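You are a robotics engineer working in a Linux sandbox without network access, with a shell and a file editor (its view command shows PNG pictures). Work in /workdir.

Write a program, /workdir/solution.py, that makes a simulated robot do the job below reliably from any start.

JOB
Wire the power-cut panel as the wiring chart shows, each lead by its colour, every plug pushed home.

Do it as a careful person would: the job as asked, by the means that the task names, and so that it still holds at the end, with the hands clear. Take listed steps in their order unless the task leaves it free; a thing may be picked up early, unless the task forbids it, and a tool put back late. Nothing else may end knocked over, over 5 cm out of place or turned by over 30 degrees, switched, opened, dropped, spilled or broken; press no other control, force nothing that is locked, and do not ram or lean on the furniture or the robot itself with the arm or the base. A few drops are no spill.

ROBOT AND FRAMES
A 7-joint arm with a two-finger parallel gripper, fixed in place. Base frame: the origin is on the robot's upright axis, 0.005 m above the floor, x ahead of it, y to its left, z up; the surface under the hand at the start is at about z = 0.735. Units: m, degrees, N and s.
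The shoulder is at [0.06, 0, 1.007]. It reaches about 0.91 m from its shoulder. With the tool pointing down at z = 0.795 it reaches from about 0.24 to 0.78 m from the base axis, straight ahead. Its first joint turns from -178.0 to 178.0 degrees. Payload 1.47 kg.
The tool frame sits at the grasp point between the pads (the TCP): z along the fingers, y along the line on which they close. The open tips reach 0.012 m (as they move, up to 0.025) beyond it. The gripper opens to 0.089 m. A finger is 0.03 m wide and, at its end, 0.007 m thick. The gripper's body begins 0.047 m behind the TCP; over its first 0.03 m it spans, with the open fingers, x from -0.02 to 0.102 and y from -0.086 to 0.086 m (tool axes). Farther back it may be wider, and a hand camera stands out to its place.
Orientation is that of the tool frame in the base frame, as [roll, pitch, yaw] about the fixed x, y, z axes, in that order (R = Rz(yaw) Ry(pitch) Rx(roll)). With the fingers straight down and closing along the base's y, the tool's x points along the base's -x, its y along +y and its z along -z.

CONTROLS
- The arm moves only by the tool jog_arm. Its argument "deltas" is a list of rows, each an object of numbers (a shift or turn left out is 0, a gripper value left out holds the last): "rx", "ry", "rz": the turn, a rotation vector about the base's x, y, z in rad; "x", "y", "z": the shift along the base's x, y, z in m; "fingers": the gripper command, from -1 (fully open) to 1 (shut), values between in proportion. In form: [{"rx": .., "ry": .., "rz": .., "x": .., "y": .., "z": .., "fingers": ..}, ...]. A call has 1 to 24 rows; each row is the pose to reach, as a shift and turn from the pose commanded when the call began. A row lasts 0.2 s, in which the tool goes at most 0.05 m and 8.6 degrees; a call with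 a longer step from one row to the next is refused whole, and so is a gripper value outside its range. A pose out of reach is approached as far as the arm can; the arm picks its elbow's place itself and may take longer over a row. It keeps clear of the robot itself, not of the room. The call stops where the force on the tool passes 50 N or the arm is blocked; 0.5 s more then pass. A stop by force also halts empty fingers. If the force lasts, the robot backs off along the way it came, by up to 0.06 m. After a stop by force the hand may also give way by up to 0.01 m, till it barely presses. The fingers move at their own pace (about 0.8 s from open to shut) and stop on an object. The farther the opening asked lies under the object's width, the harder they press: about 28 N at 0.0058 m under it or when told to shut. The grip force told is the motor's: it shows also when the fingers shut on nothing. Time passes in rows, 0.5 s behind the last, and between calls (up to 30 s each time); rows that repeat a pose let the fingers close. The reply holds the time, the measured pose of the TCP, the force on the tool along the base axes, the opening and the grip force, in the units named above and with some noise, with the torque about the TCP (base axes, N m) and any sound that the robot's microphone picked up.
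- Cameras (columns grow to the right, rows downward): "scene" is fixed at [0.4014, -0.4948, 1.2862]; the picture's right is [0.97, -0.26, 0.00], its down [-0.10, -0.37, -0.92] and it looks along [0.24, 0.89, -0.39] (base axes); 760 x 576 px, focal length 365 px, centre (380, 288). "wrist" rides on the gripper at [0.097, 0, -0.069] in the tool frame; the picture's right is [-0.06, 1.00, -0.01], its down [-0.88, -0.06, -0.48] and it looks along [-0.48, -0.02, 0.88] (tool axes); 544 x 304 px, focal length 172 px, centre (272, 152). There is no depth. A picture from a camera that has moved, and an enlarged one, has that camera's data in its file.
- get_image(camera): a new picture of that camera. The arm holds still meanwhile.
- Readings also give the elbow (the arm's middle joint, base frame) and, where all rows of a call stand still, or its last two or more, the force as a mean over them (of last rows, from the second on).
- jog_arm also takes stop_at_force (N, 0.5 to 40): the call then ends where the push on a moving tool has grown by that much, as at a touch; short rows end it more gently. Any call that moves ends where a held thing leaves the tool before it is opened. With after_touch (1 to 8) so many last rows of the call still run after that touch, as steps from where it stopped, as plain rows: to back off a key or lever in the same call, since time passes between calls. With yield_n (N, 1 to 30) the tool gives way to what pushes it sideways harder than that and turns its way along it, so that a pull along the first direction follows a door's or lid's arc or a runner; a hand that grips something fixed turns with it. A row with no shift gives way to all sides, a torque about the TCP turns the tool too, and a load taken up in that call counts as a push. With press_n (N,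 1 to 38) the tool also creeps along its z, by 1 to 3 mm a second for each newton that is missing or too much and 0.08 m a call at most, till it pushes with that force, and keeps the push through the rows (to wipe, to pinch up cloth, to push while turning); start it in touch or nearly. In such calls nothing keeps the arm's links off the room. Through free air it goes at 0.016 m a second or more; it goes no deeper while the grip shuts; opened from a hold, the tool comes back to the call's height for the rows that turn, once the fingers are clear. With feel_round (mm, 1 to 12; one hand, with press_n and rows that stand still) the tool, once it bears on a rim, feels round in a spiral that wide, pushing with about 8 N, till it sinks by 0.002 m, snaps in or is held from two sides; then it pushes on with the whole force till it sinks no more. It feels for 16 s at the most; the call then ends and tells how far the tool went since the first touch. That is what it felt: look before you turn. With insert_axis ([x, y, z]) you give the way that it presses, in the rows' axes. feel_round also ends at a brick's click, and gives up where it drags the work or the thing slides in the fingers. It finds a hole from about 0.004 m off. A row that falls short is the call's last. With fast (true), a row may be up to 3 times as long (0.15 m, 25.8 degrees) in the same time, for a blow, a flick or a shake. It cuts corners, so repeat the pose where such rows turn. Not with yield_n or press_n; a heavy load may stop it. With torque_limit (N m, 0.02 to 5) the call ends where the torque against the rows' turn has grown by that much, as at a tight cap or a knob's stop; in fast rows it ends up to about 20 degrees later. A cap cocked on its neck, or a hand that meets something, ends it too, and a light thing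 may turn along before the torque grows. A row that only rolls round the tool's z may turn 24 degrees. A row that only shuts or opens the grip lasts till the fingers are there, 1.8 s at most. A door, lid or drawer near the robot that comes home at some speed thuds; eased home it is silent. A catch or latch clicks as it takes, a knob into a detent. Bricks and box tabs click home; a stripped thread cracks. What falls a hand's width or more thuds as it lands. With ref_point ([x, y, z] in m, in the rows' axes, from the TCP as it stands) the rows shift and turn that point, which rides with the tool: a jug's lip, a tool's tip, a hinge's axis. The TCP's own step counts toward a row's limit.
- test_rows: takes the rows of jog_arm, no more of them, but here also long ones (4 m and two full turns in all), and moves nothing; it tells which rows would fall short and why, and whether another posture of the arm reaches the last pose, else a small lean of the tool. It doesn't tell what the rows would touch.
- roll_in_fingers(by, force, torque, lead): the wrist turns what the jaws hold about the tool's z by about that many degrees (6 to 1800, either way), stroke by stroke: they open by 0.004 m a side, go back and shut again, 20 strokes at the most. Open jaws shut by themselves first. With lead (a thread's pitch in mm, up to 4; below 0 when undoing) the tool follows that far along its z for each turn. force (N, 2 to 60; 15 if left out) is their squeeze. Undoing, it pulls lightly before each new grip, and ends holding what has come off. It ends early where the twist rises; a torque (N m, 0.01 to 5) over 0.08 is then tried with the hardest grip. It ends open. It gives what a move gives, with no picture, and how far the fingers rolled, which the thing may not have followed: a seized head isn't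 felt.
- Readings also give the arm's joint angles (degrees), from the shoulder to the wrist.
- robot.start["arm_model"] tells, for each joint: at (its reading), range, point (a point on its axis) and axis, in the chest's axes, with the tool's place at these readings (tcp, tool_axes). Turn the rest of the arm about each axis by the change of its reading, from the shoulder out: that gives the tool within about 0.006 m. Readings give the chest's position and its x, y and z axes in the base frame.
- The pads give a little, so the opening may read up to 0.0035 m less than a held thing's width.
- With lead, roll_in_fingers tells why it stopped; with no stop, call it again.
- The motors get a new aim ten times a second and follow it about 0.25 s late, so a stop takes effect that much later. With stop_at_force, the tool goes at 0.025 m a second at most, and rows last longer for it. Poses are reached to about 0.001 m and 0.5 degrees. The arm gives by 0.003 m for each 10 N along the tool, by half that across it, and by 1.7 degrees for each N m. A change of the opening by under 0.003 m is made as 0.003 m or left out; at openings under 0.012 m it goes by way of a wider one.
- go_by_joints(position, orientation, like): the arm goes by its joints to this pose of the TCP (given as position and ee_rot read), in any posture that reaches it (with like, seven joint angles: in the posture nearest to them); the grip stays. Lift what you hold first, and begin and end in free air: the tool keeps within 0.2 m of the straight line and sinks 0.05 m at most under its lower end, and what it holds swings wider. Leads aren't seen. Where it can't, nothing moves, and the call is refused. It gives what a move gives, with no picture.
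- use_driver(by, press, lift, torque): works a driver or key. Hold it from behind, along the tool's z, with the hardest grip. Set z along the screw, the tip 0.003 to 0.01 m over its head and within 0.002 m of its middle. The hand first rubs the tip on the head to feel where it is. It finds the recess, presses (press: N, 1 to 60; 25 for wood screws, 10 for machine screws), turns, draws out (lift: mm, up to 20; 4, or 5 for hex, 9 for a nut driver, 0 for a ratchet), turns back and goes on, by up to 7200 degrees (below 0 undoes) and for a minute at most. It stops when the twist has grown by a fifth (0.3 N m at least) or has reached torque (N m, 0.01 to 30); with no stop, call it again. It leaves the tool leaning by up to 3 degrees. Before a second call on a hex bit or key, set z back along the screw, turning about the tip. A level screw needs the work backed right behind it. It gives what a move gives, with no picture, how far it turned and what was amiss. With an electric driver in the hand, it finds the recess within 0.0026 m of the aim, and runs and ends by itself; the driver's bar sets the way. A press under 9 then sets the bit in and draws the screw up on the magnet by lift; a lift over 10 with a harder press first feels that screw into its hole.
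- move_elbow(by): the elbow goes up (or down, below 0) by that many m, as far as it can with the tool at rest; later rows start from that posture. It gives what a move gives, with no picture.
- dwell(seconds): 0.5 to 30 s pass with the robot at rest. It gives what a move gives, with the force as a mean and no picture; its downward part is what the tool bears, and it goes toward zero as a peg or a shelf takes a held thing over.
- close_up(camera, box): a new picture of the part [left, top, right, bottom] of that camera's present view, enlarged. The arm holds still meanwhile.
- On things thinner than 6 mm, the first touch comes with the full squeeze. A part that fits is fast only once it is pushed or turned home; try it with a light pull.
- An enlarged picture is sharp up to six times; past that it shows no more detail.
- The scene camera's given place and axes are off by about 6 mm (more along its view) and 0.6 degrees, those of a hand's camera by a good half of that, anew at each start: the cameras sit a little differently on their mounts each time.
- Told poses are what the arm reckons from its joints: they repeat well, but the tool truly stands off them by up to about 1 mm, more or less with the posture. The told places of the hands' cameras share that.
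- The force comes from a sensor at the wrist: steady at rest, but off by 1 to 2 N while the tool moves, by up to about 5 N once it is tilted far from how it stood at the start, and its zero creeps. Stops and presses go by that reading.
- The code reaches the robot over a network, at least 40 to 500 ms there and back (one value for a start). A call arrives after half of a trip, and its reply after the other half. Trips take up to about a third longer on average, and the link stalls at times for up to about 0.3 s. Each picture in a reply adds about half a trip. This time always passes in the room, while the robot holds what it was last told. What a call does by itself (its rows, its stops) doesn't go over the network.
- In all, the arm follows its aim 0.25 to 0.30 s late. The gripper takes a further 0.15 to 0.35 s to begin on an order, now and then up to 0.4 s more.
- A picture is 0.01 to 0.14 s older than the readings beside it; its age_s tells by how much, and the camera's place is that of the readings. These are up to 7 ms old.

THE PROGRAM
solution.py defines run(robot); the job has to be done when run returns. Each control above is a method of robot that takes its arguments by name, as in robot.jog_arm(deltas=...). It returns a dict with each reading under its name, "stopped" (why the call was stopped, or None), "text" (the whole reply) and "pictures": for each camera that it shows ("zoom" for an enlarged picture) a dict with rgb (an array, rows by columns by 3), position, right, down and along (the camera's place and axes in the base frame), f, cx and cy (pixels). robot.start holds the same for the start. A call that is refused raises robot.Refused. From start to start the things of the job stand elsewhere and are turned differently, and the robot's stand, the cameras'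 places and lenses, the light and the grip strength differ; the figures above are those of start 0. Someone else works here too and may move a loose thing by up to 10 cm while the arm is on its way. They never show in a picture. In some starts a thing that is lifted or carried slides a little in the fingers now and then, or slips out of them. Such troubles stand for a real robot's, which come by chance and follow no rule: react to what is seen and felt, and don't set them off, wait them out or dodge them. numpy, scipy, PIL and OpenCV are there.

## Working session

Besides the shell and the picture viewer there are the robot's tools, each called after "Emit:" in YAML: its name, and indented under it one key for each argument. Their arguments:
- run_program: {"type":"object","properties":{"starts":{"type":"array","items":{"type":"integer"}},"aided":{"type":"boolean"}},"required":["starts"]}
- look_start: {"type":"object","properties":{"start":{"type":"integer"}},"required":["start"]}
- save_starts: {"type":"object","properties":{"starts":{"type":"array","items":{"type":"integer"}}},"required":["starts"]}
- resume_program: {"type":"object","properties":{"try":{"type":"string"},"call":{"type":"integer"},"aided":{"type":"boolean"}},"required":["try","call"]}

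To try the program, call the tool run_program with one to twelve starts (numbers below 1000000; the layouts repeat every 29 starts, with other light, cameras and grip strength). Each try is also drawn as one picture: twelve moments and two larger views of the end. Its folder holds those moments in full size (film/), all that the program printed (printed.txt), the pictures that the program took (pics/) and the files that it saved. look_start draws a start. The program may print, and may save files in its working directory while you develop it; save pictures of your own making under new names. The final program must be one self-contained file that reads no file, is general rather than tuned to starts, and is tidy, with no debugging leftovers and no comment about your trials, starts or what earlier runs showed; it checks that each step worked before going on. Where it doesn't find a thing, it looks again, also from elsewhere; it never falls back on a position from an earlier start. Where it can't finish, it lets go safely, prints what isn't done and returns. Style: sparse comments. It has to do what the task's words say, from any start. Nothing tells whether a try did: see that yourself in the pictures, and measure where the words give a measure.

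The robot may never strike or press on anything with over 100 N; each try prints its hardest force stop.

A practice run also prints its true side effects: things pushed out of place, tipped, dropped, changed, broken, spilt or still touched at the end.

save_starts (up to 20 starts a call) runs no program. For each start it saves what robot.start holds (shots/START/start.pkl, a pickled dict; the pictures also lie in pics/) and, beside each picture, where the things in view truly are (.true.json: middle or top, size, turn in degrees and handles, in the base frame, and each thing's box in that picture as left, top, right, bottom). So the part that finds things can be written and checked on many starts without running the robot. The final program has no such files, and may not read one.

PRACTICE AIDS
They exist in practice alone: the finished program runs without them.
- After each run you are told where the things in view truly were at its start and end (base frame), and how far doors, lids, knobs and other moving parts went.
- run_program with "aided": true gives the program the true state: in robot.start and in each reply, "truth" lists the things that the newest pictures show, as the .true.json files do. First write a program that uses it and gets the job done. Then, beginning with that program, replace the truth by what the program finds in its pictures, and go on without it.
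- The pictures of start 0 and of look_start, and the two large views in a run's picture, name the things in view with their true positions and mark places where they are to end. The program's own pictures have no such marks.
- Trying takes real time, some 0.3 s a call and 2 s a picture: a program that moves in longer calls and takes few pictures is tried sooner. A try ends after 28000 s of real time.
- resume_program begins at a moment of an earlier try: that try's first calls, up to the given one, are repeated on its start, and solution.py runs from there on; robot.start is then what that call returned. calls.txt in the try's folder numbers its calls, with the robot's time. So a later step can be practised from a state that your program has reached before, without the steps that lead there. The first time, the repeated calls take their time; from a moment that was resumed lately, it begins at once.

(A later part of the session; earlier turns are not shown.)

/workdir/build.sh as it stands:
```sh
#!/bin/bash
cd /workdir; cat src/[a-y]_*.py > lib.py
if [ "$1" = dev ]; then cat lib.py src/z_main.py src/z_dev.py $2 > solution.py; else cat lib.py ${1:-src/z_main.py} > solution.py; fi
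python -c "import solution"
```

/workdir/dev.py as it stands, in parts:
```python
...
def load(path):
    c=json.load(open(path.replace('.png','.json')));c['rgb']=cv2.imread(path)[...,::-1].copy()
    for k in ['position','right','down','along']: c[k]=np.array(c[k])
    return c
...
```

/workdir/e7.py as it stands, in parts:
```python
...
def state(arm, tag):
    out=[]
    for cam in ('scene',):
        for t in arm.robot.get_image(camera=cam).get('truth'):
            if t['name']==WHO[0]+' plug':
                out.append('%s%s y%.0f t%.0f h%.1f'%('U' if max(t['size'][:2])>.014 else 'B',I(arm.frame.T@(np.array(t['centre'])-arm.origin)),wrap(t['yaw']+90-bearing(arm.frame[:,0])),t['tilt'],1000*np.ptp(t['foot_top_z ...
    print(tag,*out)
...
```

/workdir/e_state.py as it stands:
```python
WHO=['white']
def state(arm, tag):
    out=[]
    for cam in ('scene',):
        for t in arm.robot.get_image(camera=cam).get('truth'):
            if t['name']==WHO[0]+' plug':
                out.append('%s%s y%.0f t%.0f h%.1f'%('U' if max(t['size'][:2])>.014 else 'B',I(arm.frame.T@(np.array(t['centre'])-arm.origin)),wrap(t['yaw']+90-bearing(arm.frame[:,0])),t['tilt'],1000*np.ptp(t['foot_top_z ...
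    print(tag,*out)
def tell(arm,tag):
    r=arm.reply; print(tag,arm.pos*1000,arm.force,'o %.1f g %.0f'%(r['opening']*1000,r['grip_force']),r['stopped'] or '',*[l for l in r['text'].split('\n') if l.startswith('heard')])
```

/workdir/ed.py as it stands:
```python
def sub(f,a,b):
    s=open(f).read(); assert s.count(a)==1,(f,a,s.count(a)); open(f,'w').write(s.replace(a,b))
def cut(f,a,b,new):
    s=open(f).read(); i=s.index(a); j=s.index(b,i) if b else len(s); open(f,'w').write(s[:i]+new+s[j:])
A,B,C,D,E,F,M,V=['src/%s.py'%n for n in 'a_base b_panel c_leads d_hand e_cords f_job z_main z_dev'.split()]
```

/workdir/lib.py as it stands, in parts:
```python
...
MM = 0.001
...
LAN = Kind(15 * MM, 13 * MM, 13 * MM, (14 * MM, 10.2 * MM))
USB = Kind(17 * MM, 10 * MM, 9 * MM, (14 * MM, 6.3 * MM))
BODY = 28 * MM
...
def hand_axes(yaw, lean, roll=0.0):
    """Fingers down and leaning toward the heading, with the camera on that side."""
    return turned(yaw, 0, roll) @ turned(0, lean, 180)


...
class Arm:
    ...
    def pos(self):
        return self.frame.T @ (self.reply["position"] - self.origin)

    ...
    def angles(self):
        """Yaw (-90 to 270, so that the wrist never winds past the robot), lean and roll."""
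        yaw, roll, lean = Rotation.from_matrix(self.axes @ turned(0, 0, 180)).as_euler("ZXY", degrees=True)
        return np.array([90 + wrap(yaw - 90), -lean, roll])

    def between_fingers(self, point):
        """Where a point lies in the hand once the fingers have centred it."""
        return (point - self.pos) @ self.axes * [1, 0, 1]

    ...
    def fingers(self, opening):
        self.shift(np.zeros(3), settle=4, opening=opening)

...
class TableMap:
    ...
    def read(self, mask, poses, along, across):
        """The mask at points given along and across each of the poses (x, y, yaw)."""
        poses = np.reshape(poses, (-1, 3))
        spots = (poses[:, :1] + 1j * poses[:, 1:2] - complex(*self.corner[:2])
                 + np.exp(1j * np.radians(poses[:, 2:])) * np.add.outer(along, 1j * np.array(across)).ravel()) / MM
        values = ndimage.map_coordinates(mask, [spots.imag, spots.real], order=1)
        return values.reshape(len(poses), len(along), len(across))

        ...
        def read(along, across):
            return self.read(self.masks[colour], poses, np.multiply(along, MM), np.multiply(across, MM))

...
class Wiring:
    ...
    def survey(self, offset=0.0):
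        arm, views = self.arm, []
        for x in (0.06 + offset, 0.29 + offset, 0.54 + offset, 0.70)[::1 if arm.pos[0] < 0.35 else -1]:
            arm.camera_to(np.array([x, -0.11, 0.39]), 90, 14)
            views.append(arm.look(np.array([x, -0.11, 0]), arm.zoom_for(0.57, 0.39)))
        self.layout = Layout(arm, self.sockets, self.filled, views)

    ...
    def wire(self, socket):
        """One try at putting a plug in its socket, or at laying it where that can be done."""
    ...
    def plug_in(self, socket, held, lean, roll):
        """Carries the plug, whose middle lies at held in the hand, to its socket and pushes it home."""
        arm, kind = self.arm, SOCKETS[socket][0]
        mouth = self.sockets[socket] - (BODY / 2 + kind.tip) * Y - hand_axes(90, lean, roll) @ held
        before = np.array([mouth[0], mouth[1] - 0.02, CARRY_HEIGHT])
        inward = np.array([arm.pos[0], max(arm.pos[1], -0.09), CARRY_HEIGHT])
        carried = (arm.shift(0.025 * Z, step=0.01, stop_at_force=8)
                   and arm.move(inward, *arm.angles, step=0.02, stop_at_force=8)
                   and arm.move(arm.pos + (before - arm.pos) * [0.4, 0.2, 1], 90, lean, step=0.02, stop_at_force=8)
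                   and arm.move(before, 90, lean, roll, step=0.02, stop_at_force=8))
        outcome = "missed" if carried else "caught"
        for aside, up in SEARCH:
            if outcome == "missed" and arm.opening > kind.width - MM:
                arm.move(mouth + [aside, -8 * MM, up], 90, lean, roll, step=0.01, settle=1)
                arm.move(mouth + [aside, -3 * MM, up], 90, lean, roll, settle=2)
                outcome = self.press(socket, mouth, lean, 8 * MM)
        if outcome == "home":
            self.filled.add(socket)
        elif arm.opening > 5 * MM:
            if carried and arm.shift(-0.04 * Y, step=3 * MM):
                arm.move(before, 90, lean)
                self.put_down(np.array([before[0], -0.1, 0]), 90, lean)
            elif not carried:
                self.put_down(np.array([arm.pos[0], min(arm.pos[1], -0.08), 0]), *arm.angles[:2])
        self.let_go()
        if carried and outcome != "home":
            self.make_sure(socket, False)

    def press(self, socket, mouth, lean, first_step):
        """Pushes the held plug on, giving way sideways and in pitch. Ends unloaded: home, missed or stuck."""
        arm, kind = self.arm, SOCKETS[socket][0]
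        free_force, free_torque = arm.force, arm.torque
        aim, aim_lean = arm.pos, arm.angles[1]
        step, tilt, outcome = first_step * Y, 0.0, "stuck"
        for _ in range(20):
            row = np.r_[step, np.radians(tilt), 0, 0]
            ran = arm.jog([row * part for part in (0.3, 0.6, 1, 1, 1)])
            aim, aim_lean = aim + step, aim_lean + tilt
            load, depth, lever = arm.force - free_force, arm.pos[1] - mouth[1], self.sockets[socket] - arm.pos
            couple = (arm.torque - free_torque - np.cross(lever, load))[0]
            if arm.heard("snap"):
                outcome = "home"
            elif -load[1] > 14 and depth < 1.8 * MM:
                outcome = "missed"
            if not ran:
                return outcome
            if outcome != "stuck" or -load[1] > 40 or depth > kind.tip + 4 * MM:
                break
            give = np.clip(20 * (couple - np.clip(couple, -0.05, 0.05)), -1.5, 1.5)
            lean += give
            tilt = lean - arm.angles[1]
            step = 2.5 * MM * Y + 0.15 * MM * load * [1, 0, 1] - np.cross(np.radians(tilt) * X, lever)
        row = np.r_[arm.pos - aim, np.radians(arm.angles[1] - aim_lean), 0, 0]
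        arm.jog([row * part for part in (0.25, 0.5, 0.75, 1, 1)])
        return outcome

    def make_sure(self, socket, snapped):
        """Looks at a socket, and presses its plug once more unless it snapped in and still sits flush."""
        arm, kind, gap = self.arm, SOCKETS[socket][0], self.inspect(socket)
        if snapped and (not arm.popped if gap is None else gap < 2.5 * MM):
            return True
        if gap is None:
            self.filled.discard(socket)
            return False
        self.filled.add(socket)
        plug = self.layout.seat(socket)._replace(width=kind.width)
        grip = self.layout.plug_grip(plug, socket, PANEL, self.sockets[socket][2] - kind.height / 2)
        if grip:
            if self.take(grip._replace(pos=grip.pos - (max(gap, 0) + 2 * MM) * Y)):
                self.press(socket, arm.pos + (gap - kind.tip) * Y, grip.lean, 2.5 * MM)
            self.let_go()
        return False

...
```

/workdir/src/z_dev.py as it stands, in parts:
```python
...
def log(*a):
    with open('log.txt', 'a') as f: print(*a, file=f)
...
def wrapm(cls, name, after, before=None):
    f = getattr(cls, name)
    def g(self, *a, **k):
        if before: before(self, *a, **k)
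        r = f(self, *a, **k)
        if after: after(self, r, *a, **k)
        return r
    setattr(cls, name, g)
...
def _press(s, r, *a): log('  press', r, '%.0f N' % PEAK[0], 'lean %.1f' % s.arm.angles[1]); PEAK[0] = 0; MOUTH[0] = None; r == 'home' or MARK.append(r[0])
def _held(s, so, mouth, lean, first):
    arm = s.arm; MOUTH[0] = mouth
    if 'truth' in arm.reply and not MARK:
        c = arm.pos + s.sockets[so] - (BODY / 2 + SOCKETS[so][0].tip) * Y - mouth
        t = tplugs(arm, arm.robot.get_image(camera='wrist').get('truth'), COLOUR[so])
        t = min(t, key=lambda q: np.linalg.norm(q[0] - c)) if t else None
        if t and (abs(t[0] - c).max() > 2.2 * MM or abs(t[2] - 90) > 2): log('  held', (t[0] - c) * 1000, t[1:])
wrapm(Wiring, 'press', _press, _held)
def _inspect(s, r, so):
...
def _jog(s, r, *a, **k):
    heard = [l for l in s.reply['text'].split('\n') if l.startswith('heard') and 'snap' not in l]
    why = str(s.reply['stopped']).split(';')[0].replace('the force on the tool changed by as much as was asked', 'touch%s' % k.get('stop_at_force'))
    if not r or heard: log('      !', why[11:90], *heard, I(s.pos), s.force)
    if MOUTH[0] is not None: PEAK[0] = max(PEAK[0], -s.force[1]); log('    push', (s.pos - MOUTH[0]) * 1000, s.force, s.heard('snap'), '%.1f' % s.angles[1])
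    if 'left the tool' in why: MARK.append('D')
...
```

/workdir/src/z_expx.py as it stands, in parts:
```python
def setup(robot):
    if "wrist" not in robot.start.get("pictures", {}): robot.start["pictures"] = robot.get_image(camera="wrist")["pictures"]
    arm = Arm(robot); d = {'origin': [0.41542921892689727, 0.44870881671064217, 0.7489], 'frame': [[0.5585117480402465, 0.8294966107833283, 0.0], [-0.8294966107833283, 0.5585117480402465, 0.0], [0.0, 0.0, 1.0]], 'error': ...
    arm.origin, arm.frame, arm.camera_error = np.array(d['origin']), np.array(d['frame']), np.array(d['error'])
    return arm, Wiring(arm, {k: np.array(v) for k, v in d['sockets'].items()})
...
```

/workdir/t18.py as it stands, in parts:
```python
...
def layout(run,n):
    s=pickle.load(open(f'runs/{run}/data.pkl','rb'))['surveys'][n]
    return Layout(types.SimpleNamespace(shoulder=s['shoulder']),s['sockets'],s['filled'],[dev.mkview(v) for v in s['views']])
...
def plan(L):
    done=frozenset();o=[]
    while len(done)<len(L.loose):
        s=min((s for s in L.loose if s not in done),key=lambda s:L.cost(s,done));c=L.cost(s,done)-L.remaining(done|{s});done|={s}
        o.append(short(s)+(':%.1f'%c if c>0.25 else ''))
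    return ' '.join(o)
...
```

Emit:
resume_program:
  try: "032_start71"
  call: 208

```text
start 71: the program ran to its end; ended at 480 s after 46 calls; force stops 0; side effects: pc white a is still touched; picture: runs/036_start71/film.png
truly, at the start (base frame, m): red lead middle [0.483, 0.188, 0.751]; red plug middle [0.273, 0.326, 0.754], turned 78.0 degrees; red plug middle [0.585, -0.035, 0.754], turned -174.0 degrees; black lead middle [0.494, 0.244, 0.751]; black plug middle [0.435, 0.389, 0.754], turned 14.0 degrees; black plug middle [0.601, 0.131, 0.754], turned -131.0 degrees; yellow lead middle [0.396, 0.29, 0.753]; yellow plug middle [0.316, 0.419, 0.755], turned 38.0 degrees; yellow plug middle [0.46, 0.151, 0.755], turned -148.0 degrees; blue lead middle [0.575, -0.042, 0.751]; blue plug middle [0.386, 0.2, 0.755], turned 26.0 degrees; blue plug middle [0.735, -0.274, 0.755], turned 167.0 degrees; white lead middle [0.747, -0.162, 0.757]; white plug middle [0.657, -0.061, 0.757], turned 42.0 degrees; white plug middle [0.814, -0.259, 0.754], turned -83.0 degrees; green lead middle [0.727, -0.119, 0.752]
truly, at the end (base frame, m): red lead middle [0.435, 0.217, 0.756]; red plug middle [0.404, 0.441, 0.782], turned -56.0 degrees; red plug middle [0.573, -0.005, 0.754], turned -144.0 degrees; black lead middle [0.492, 0.122, 0.761]; black plug middle [0.462, 0.241, 0.755], turned -21.0 degrees; black plug middle [0.614, 0.128, 0.783], turned -56.0 degrees; yellow lead middle [0.385, 0.32, 0.77]; yellow plug middle [0.433, 0.4, 0.782], turned -56.0 degrees; yellow plug middle [0.478, 0.333, 0.783], turned -56.0 degrees; blue lead middle [0.574, -0.042, 0.751]; blue plug middle [0.386, 0.201, 0.755], turned 26.0 degrees; blue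 plug middle [0.736, -0.275, 0.755], turned 171.0 degrees; white lead middle [0.612, -0.063, 0.767]; white plug middle [0.648, 0.048, 0.783], turned -55.0 degrees; white plug middle [0.668, -0.158, 0.758], turned -127.0 degrees; green lead middle [0.727, -0.119, 0.752]
21 [90.   8.2  0. ]
-8 [89.9  8.  -7.7] [ 0.2 -1.7  0.3]
    [ 0.9  1.5 -0.1] [ 0.7 -5.   1. ] [ 6.7 40.  22.8] o 18.3
    [ 1.1  1.9 -0.1] [-0.7 -9.6  4.2] [-60.3   1.8 -17.3] o 18.3
-12 [ 90.1   8.  -12.2] [ 0.2 -2.4 -0.3]
    [ 0.9  1.5 -0.3] [-0.1 -4.7  2. ] [30.7 44.6 26.2] o 18.3
    [ 0.7  2.3 -0.2] [-0.8 -7.9  3.4] [59.7 32.8 33.7] o 18.3
-16 [ 90.1   7.9 -16.1] [-0.  -1.4  0.4]
    [0.7 2.1 0.4] [-1.  -5.1  2.4] [-79.4 -51.6 -38. ] o 18.3
    [0.8 2.3 0.4] [-1.1 -6.7  3.2] [-66.7 -33.9 -29.8] o 18.3
-20 [ 89.9   8.1 -20.2] [-0.6 -2.  -0.3]
    [0.5 2.  0.1] [-0.3 -5.9  2.4] [ 53.1 -13.5  17.5] o 18.3
    [0.5 2.1 0.1] [-0.7 -8.1  3.4] [83.5 16.  33.5] o 18.3
-24 [ 89.9   7.9 -24.1] [ 0.5 -1.9 -0.2]
    [0.9 1.3 0.3] [-0.2 -4.8  2.1] [96.5 -5.6 37.2] o 18.3
    [0.8 1.8 0.3] [-2.4 -8.7  3.7] [129.3 -55.5   4. ] o 18.3
```

View /workdir/runs/036_start71/v.png

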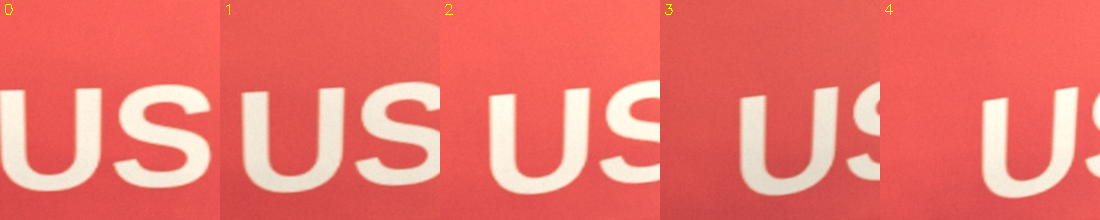

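```bash
cd /workdir && sed -n '/survey 20 /,/survey 21 /p' runs/032_start71/log.txt | grep 'push\|press' | cut -c1-70; python - <<'EOF'
import re,glob,collections
F=collections.defaultdict(list)
for f in sorted(glob.glob('runs/0[23][023]_*/log.txt')):
    for blk in open(f).read().split('--- survey ')[1:]:
        m=re.search(r'wire (\w+)',blk)
        for o,n in re.findall(r'press (home|stuck) (\d+)',blk): F[m[1]].append((int(n),o[0]+f.split('start')[1][:2]))
for k,v in F.items(): v.sort();print(k,v[0][0],v[len(v)//2][0],v[-5:])
EOF
grep -B16 'press stuck' runs/030_start50/log.txt | cut -c1-80 | tail -14
```

```text
    push [ 0.3  3.5 -0.3] [-0.8 -0.8 -0.1] False 19.7
    push [ 0.2  5.4 -0.4] [-0.3 -1.6 -0.9] False 19.6
    push [ 0.4  7.7 -0.2] [-2.2 -5.4  0.5] False 19.5
    push [ 0.3  8.7 -0.3] [-3.6 -8.4  2.4] False 19.4
    push [ 0.5  9.7 -0.2] [ -3.5 -10.7   2.2] False 19.3
    push [ 0.2 12.  -0.1] [ -3.3 -12.2   2.9] False 19.1
    push [ 0.2 12.5 -0. ] [ -2.4 -11.8   2.6] True 18.8
    push [ 0.2 12.5 -0. ] [-0.1 -0.   0.2] False 19.0
  press home 12 N lean 19.0
whiR 9 16 [(21, 'h44'), (22, 'h22'), (22, 'h36'), (27, 'h51'), (38, 'h13')]
yelL 9 14 [(17, 'h29'), (18, 'h23'), (18, 'h33'), (19, 'h42'), (19, 'h43')]
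blaR 7 14 [(21, 'h23'), (21, 'h42'), (22, 'h30'), (22, 'h36'), (22, 'h41')]
blaL 8 15 [(20, 'h20'), (20, 'h36'), (20, 'h48'), (22, 'h15'), (22, 'h44')]
redL 8 15 [(21, 'h34'), (21, 'h41'), (22, 'h10'), (22, 'h11'), (30, 'h32')]
redR 6 13 [(20, 'h49'), (21, 'h43'), (24, 'h10'), (24, 'h22'), (40, 's50')]
greL 8 16 [(20, 'h46'), (21, 'h39'), (22, 'h27'), (30, 'h28'), (31, 'h36')]
yelR 8 14 [(22, 'h44'), (24, 'h35'), (27, 'h50'), (31, 'h49'), (34, 'h34')]
bluR 9 14 [(17, 'h23'), (18, 'h25'), (18, 'h42'), (19, 'h12'), (19, 'h39')]
bluL 9 14 [(16, 'h44'), (16, 'h50'), (17, 'h3/'), (20, 'h13'), (25, 'h11')]
whiL 10 16 [(25, 'h29'), (28, 'h3/'), (32, 'h21'), (32, 'h43'), (36, 's21')]
    push [-0.5  4.6 -0.6] [-0.   0.1 -0.2] False 7.9
    push [-0.4  6.8 -0.6] [ 0.1 -1.7 -1.4] False 8.2
    push [-0.5  8.5 -0.5] [-0.5 -4.3 -0.2] False 7.9
    push [-0.6  9.8 -0.8] [-0.1 -7.1  0.9] False 7.7
    push [-0.6 11.4 -0.9] [-0.  -9.   1.5] False 8.2
    push [-0.5 12.1 -0.6] [ -0.9 -13.6   2.3] False 7.7
    push [-0.5 11.9 -0.9] [ -0.4 -17.4   4. ] False 8.5
    push [-0.5 11.7 -1.1] [ -1.5 -22.6   6.2] False 8.9
    push [-0.3 11.7 -1.1] [ -2.1 -28.9   7.8] False 8.9
    push [-0.4 11.8 -1. ] [ -1.4 -32.1   8.1] False 8.8
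    push [-0.3 11.9 -1. ] [ -1.9 -37.2   7.8] False 8.6
    push [-0.3 11.6 -1.1] [ -1.3 -40.3   7.7] False 9.1
    push [-0.4 11.5 -1.1] [ 0.  -1.2 -1.4] False 9.2
  press stuck 40 N lean 9.2
```

```bash
cd /workdir && grep -A14 'o 17.2' runs/032_start71/log.txt | grep 'push\|press' | cut -c1-70; echo; grep -A14 'o 16.8' runs/030_start42/log.txt | grep 'push\|press' | cut -c1-70; grep -A8 'press stuck' runs/030_start50/log.txt | cut -c1-80; grep -B16 'press stuck' runs/030_start50/log.txt | head -3 | cut -c1-100
```

```text
    push [ 0.8  2.7 -0.3] [-2.4 -5.   2.5] False 7.6
    push [ 0.4  2.9 -0.2] [-2.7 -8.6  3.8] False 7.9
    push [ 0.5  4.2 -0. ] [ -3.6 -10.6   4.2] False 7.8
    push [ 0.6  5.3 -0.1] [ -4.3 -13.5   4.6] False 7.4
    push [ 0.1  9.3 -0.2] [ -2.8 -10.9   2.7] True 7.5
    push [ 0.1  9.3 -0.3] [-1.1  0.6  0.7] False 7.6
  press home 13 N lean 7.6
    push [-0.   3.5 -0.4] [-0.8 -2.3  2.5] False 7.7

    push [ 0.6  2.4 -0.5] [-0.8 -6.   1.5] False 7.6
    push [ 0.6  2.8 -0.5] [-1.6 -9.   2.4] False 7.6
    push [ 0.5  3.3 -0.7] [ -2.5 -13.3   3.9] False 7.9
    push [ 0.5  3.7 -0.6] [ -2.7 -17.3   4.4] False 7.6
    push [ 0.1  4.9 -0.6] [ -3.2 -19.1   4. ] False 7.6
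    push [ 0.3  5.1 -0.9] [ -4.3 -24.    5.9] False 8.1
    push [ 0.4 10.1 -0.8] [ -2.3 -19.8   2.6] True 8.2
    push [ 0.2 10.  -0.7] [-0.1 -0.8 -0.4] False 8.2
  press home 24 N lean 8.2
  press stuck 40 N lean 9.2
      ! row 14: touch4 [334 -106 31] [0.2 0.6 0.5]
  put_down
  inspect redR None
--- survey 9 call 288 redR:0.4 blaL:0.8 whiL whiR:0.8 bluL:0.8 blaR bluR
  all red12(335,-105,89;0.83) black12(-32,-139,166;0.79) black12(271,-94,4;0.80)
wire redR red12(335,-105,89;0.83) 
  take [334 -111 31] [90 8 0] True dz 0.4 o 12.0 call 294
    push [ 0.1  3.5 -0.7] [-0.  -3.1 -0.1] False 7.8
  all red12(460,-206,-7;0.70) black12(-32,-139,166;0.78) black12(271,-95,2;0.72) blue15(168,-145,212
wire redR red12(460,-206,-7;0.70) 
  take [454 -205 31] [-5 8 0] True dz -0.0 o 12.0 call 253
```

```bash
cd /workdir && cat > p.py <<'EOF'
from ed import *
sub(F,'''        step, tilt, outcome = first_step * Y, 0.0, "stuck"
        for _ in range(20):
            row = np.r_[step, np.radians(tilt), 0, 0]
''','''        step, turn, outcome = first_step * Y, np.zeros(3), "stuck"
        for _ in range(24):
            row = np.r_[step, np.radians(turn)]
''')
sub(F,"aim_lean + tilt","aim_lean + turn[0]")
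sub(F,'''            tilt = lean - arm.angles[1]
            step = 2.5 * MM * Y + 0.15 * MM * load * [1, 0, 1] - np.cross(np.radians(tilt) * X, lever)
''','''            # A rolled hand comes upright, so that the socket sets the plug square in the fingers.
            rolled = abs(arm.angles[2]) > 2 and -load[1] > 7
            turn = np.array([lean - arm.angles[1], rolled * np.clip(-arm.angles[2], -6, 6), 0])
            step = (1 if rolled else 2.5) * MM * Y + 0.15 * MM * load * [1, 0, 1] - np.cross(np.radians(turn), lever)
''')
sub(V,"'%.1f' % s.angles[1])","s.angles[1:], '%.1f' % (s.opening * 1e3))")
EOF
python p.py; (cat e_state.py; cat <<'EOF'
def _run(robot):
    arm, job = setup(robot); job.filled={'terminal POWER','battery 12 V','terminal LAN','router WAN'}
    for so in ('battery USB','phone POWER'):
        job.survey(); job.wire(so); state(arm,so)
EOF
) > e7.py; python mkexp.py 032_start71 e7.py && ./build.sh dev src/z_expx.py
```

```text
(no output)
```

Emit:
resume_program:
  try: "032_start71"
  call: 208
  aided: true

```text
start 71: the program ran to its end; ended at 551 s after 75 calls; force stops 0; side effects: none; picture: runs/037_start71/film.png
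truly, at the start (base frame, m): red lead middle [0.483, 0.188, 0.751]; red plug middle [0.273, 0.326, 0.754], turned 78.0 degrees; red plug middle [0.585, -0.035, 0.754], turned -174.0 degrees; black lead middle [0.494, 0.244, 0.751]; black plug middle [0.435, 0.389, 0.754], turned 14.0 degrees; black plug middle [0.601, 0.131, 0.754], turned -131.0 degrees; yellow lead middle [0.396, 0.29, 0.753]; yellow plug middle [0.316, 0.419, 0.755], turned 38.0 degrees; yellow plug middle [0.46, 0.151, 0.755], turned -148.0 degrees; blue lead middle [0.575, -0.042, 0.751]; blue plug middle [0.386, 0.2, 0.755], turned 26.0 degrees; blue plug middle [0.735, -0.274, 0.755], turned 167.0 degrees; white lead middle [0.747, -0.162, 0.757]; white plug middle [0.657, -0.061, 0.757], turned 42.0 degrees; white plug middle [0.814, -0.259, 0.754], turned -83.0 degrees; green lead middle [0.727, -0.119, 0.752]
truly, at the end (base frame, m): red lead middle [0.435, 0.217, 0.756]; red plug middle [0.404, 0.441, 0.782], turned -56.0 degrees; red plug middle [0.573, -0.005, 0.754], turned -144.0 degrees; black lead middle [0.492, 0.122, 0.761]; black plug middle [0.462, 0.241, 0.755], turned -21.0 degrees; black plug middle [0.614, 0.128, 0.783], turned -56.0 degrees; yellow lead middle [0.385, 0.32, 0.77]; yellow plug middle [0.433, 0.4, 0.782], turned -56.0 degrees; yellow plug middle [0.478, 0.333, 0.783], turned -56.0 degrees; blue lead middle [0.574, -0.041, 0.751]; blue plug middle [0.386, 0.201, 0.755], turned 26.0 degrees; blue plug middle [0.736, -0.275, 0.755], turned 172.0 degrees; white lead middle [0.651, -0.037, 0.768]; white plug middle [0.662, 0.057, 0.782], turned -56.0 degrees; white plug middle [0.734, -0.051, 0.784], turned -56.0 degrees; green lead middle [0.725, -0.119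, 0.752]
battery USB U[463 -14 33] y90 t90 h11.0 B[671 -76 13] y18 t68 h32.0
phone POWER U[463 -14 33] y90 t90 h11.0 B[592 -15 35] y90 t86 h15.0
5w 6
```

```bash
cd /workdir && grep -v '^  all' runs/037_start71/log.txt | cut -c1-150
```

```text
--- survey 0 call 9 whiL:0.4 whiR:0.3 greL:0.7 blaL bluL bluR redR:2.4
wire whiL white17(558,-84,188;0.88) 
  take [565 -84 31] [188 8 0] True dz 0.6 o 18.7 call 15
    loads [-0.4  0.3  0.1] [-0.4  0.2  0.5]
  roll -23
    push [ 1.1  2.4 -0.3] [-0.6 -5.4  2.9] False [  7.7 -22.9] 18.3
    push [ 1.   2.5 -0.2] [-1.5 -9.2  4.5] False [  7.5 -22.9] 18.3
    push [3.5 3.5 0.4] [-0.9 -8.8  3.2] False [  7.9 -16.8] 18.3
    push [5.1 3.7 0.3] [-0.9 -9.4  2.4] False [  7.7 -11. ] 17.5
    push [7.6 4.2 0.7] [ -2.1 -11.2   2.8] False [ 6.4 -5.1] 17.2
    push [9.2 5.  1. ] [ -0.9 -11.5   1.7] False [ 5.  -0.1] 17.2
    push [9.4 5.9 1.8] [ -2.5 -16.1   2.4] False [3.2 0.2] 17.2
    push [9.5 6.7 2.6] [ -2.8 -19.2   4.1] False [1.9 0.4] 17.2
    push [9.2 8.5 3. ] [ -3.1 -21.5   4.3] False [0.5 0.5] 16.8
    push [ 9.6 13.2  3.5] [ -1.2 -17.5   1.5] True [-1.   0.3] 16.8
    push [ 9.6 13.2  3.6] [ 0.1  0.7 -1.5] False [-1.   0.2] 16.8
  press home 22 N lean -1.0
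--- survey 1 call 45 whiR:0.8 greL:1.0 blaL bluL bluR redR:2.2
wire whiR white17(672,-75,5;0.62) 
  take [667 -76 31] [12 8 0] True dz 0.3 o 12.1 call 51
    loads [ 0.2 -0.3  0.3] [ 0.3 -0.2  0.2]
  held [-0.2 -2.   6.7] (90, 79, 21)
    push [ 0.2  3.6 -0.7] [-0.7 -1.4  0.2] False [7.7 0.1] 12.1
    push [-0.   5.4 -2.4] [-0.  -3.1 -1.3] False [ 7.8 -0.2] 12.1
    push [ 0.1  5.7 -2.4] [-1.9 -6.8  0.4] False [ 7.7 -0.1] 12.1
    push [ 0.3  6.1 -2.7] [ -3.3 -12.5   2.3] False [ 7.8 -0. ] 12.1
    push [ 0.3  5.9 -2.9] [ -3.9 -16.7   3.2] False [8.3 0.2] 12.1
    push [ 0.4  5.7 -3.6] [ -4.8 -19.7   3.9] False [9.6 0.4] 12.1
    push [ 0.3  6.1 -3.8] [ -5.7 -22.7   4.3] False [9.8 0.2] 12.1
    push [ 0.3  6.5 -3.9] [ -5.5 -25.5   4. ] False [10.3  0.2] 12.1
    push [ 0.4  7.1 -4.2] [ -6.2 -29.7   5.2] False [10.8  0.4] 12.1
    push [ 0.2  7.2 -4.9] [ -7.  -32.9   4.7] False [12.2  0.4] 12.1
    push [ 0.2  9.1 -6. ] [ -4.7 -30.2   3.2] False [14.3  0.2] 12.1
    push [ 0.3  9.7 -6.3] [ -5.2 -33.9   4.2] True [14.8  0.3] 12.1
    push [ 0.3  9.5 -6.4] [-0.7 -0.6  0.1] False [15.2 -0.1] 12.1
  press home 34 N lean 15.2
```

```bash
cd /workdir && cat > p.py <<'EOF'
from ed import *
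sub(F,'''        mouth = self.sockets[socket] - (BODY / 2 + kind.tip) * Y - hand_axes(90, lean, roll) @ held
''','''        tip = held + (BODY / 2 + kind.tip) * Y @ hand_axes(90, lean)
        mouth = self.sockets[socket] - hand_axes(90, lean, roll) @ tip
''')
sub(F,"self.press(socket, mouth, lean, 8 * MM)","self.press(socket, tip, lean, 8 * MM)")
sub(F,"def press(self, socket, mouth, lean, first_step):","def press(self, socket, tip, lean, first_step):")
sub(F,'''            load, depth, lever = arm.force - free_force, arm.pos[1] - mouth[1], self.sockets[socket] - arm.pos
''','''            load, lever = arm.force - free_force, self.sockets[socket] - arm.pos
            depth = (arm.axes @ tip - lever)[1]
''')
sub(F,'''                self.press(socket, arm.pos + (gap - kind.tip) * Y, grip.lean, 2.5 * MM)
''','''                self.press(socket, arm.between_fingers(self.sockets[socket] + (kind.tip - gap) * Y), grip.lean, 2.5 * MM)
            elif arm.opening < 5 * MM:
                self.filled.discard(socket)
''')
cut(V,"def _held(","wrapm(Wiring, 'press'","def _held(s, so, tip, lean, first): MOUTH[0] = s.sockets[so], tip\n")
sub(V,"(s.pos - MOUTH[0]) * 1000","(s.pos + s.axes @ MOUTH[0][1] - MOUTH[0][0]) * 1000")
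EOF
python p.py; ./build.sh dev; python - <<'EOF'
from t18 import *
for r in ('032_start41','032_start43','032_start59','030_start32','030_start50','032_start44','023_start23'): print(r[-2:],plan(layout(r,0)))
EOF
```

```text
41 yelL yelR blaR:1.0 redL:0.4 redR:1.3 blaL:3.6 greL:1.1 whiL:1.4 whiR:0.8 bluR bluL:1.5
43 whiL whiR:0.4 greL:2.3 bluR:1.1 yelL redL yelR:1.3 blaR:1.1 blaL:1.4 bluL:0.4 redR:1.1
59 whiR:0.8 greL:1.0 blaR yelR blaL:1.7 yelL:1.1 whiL:0.7 bluL:0.4 redL:1.4 bluR redR
32 redR:0.9 whiL:1.0 yelL yelR:1.3 whiR greL:1.3 redL blaR blaL:1.7 bluR bluL:1.5
50 yelL:0.3 yelR:1.6 redL:0.5 blaR:1.1 redR blaL:1.7 greL whiL whiR:0.5 bluR bluL:1.4
44 yelL yelR:0.5 blaR:1.0 redR:0.8 whiR:0.4 greL:1.1 whiL:0.3 redL blaL:1.4 bluL:1.1 bluR:0.4
23 whiL whiR:0.3 bluR bluL:0.3 greL:2.3 yelL redL yelR:2.9 blaR blaL:5.0 redR
```

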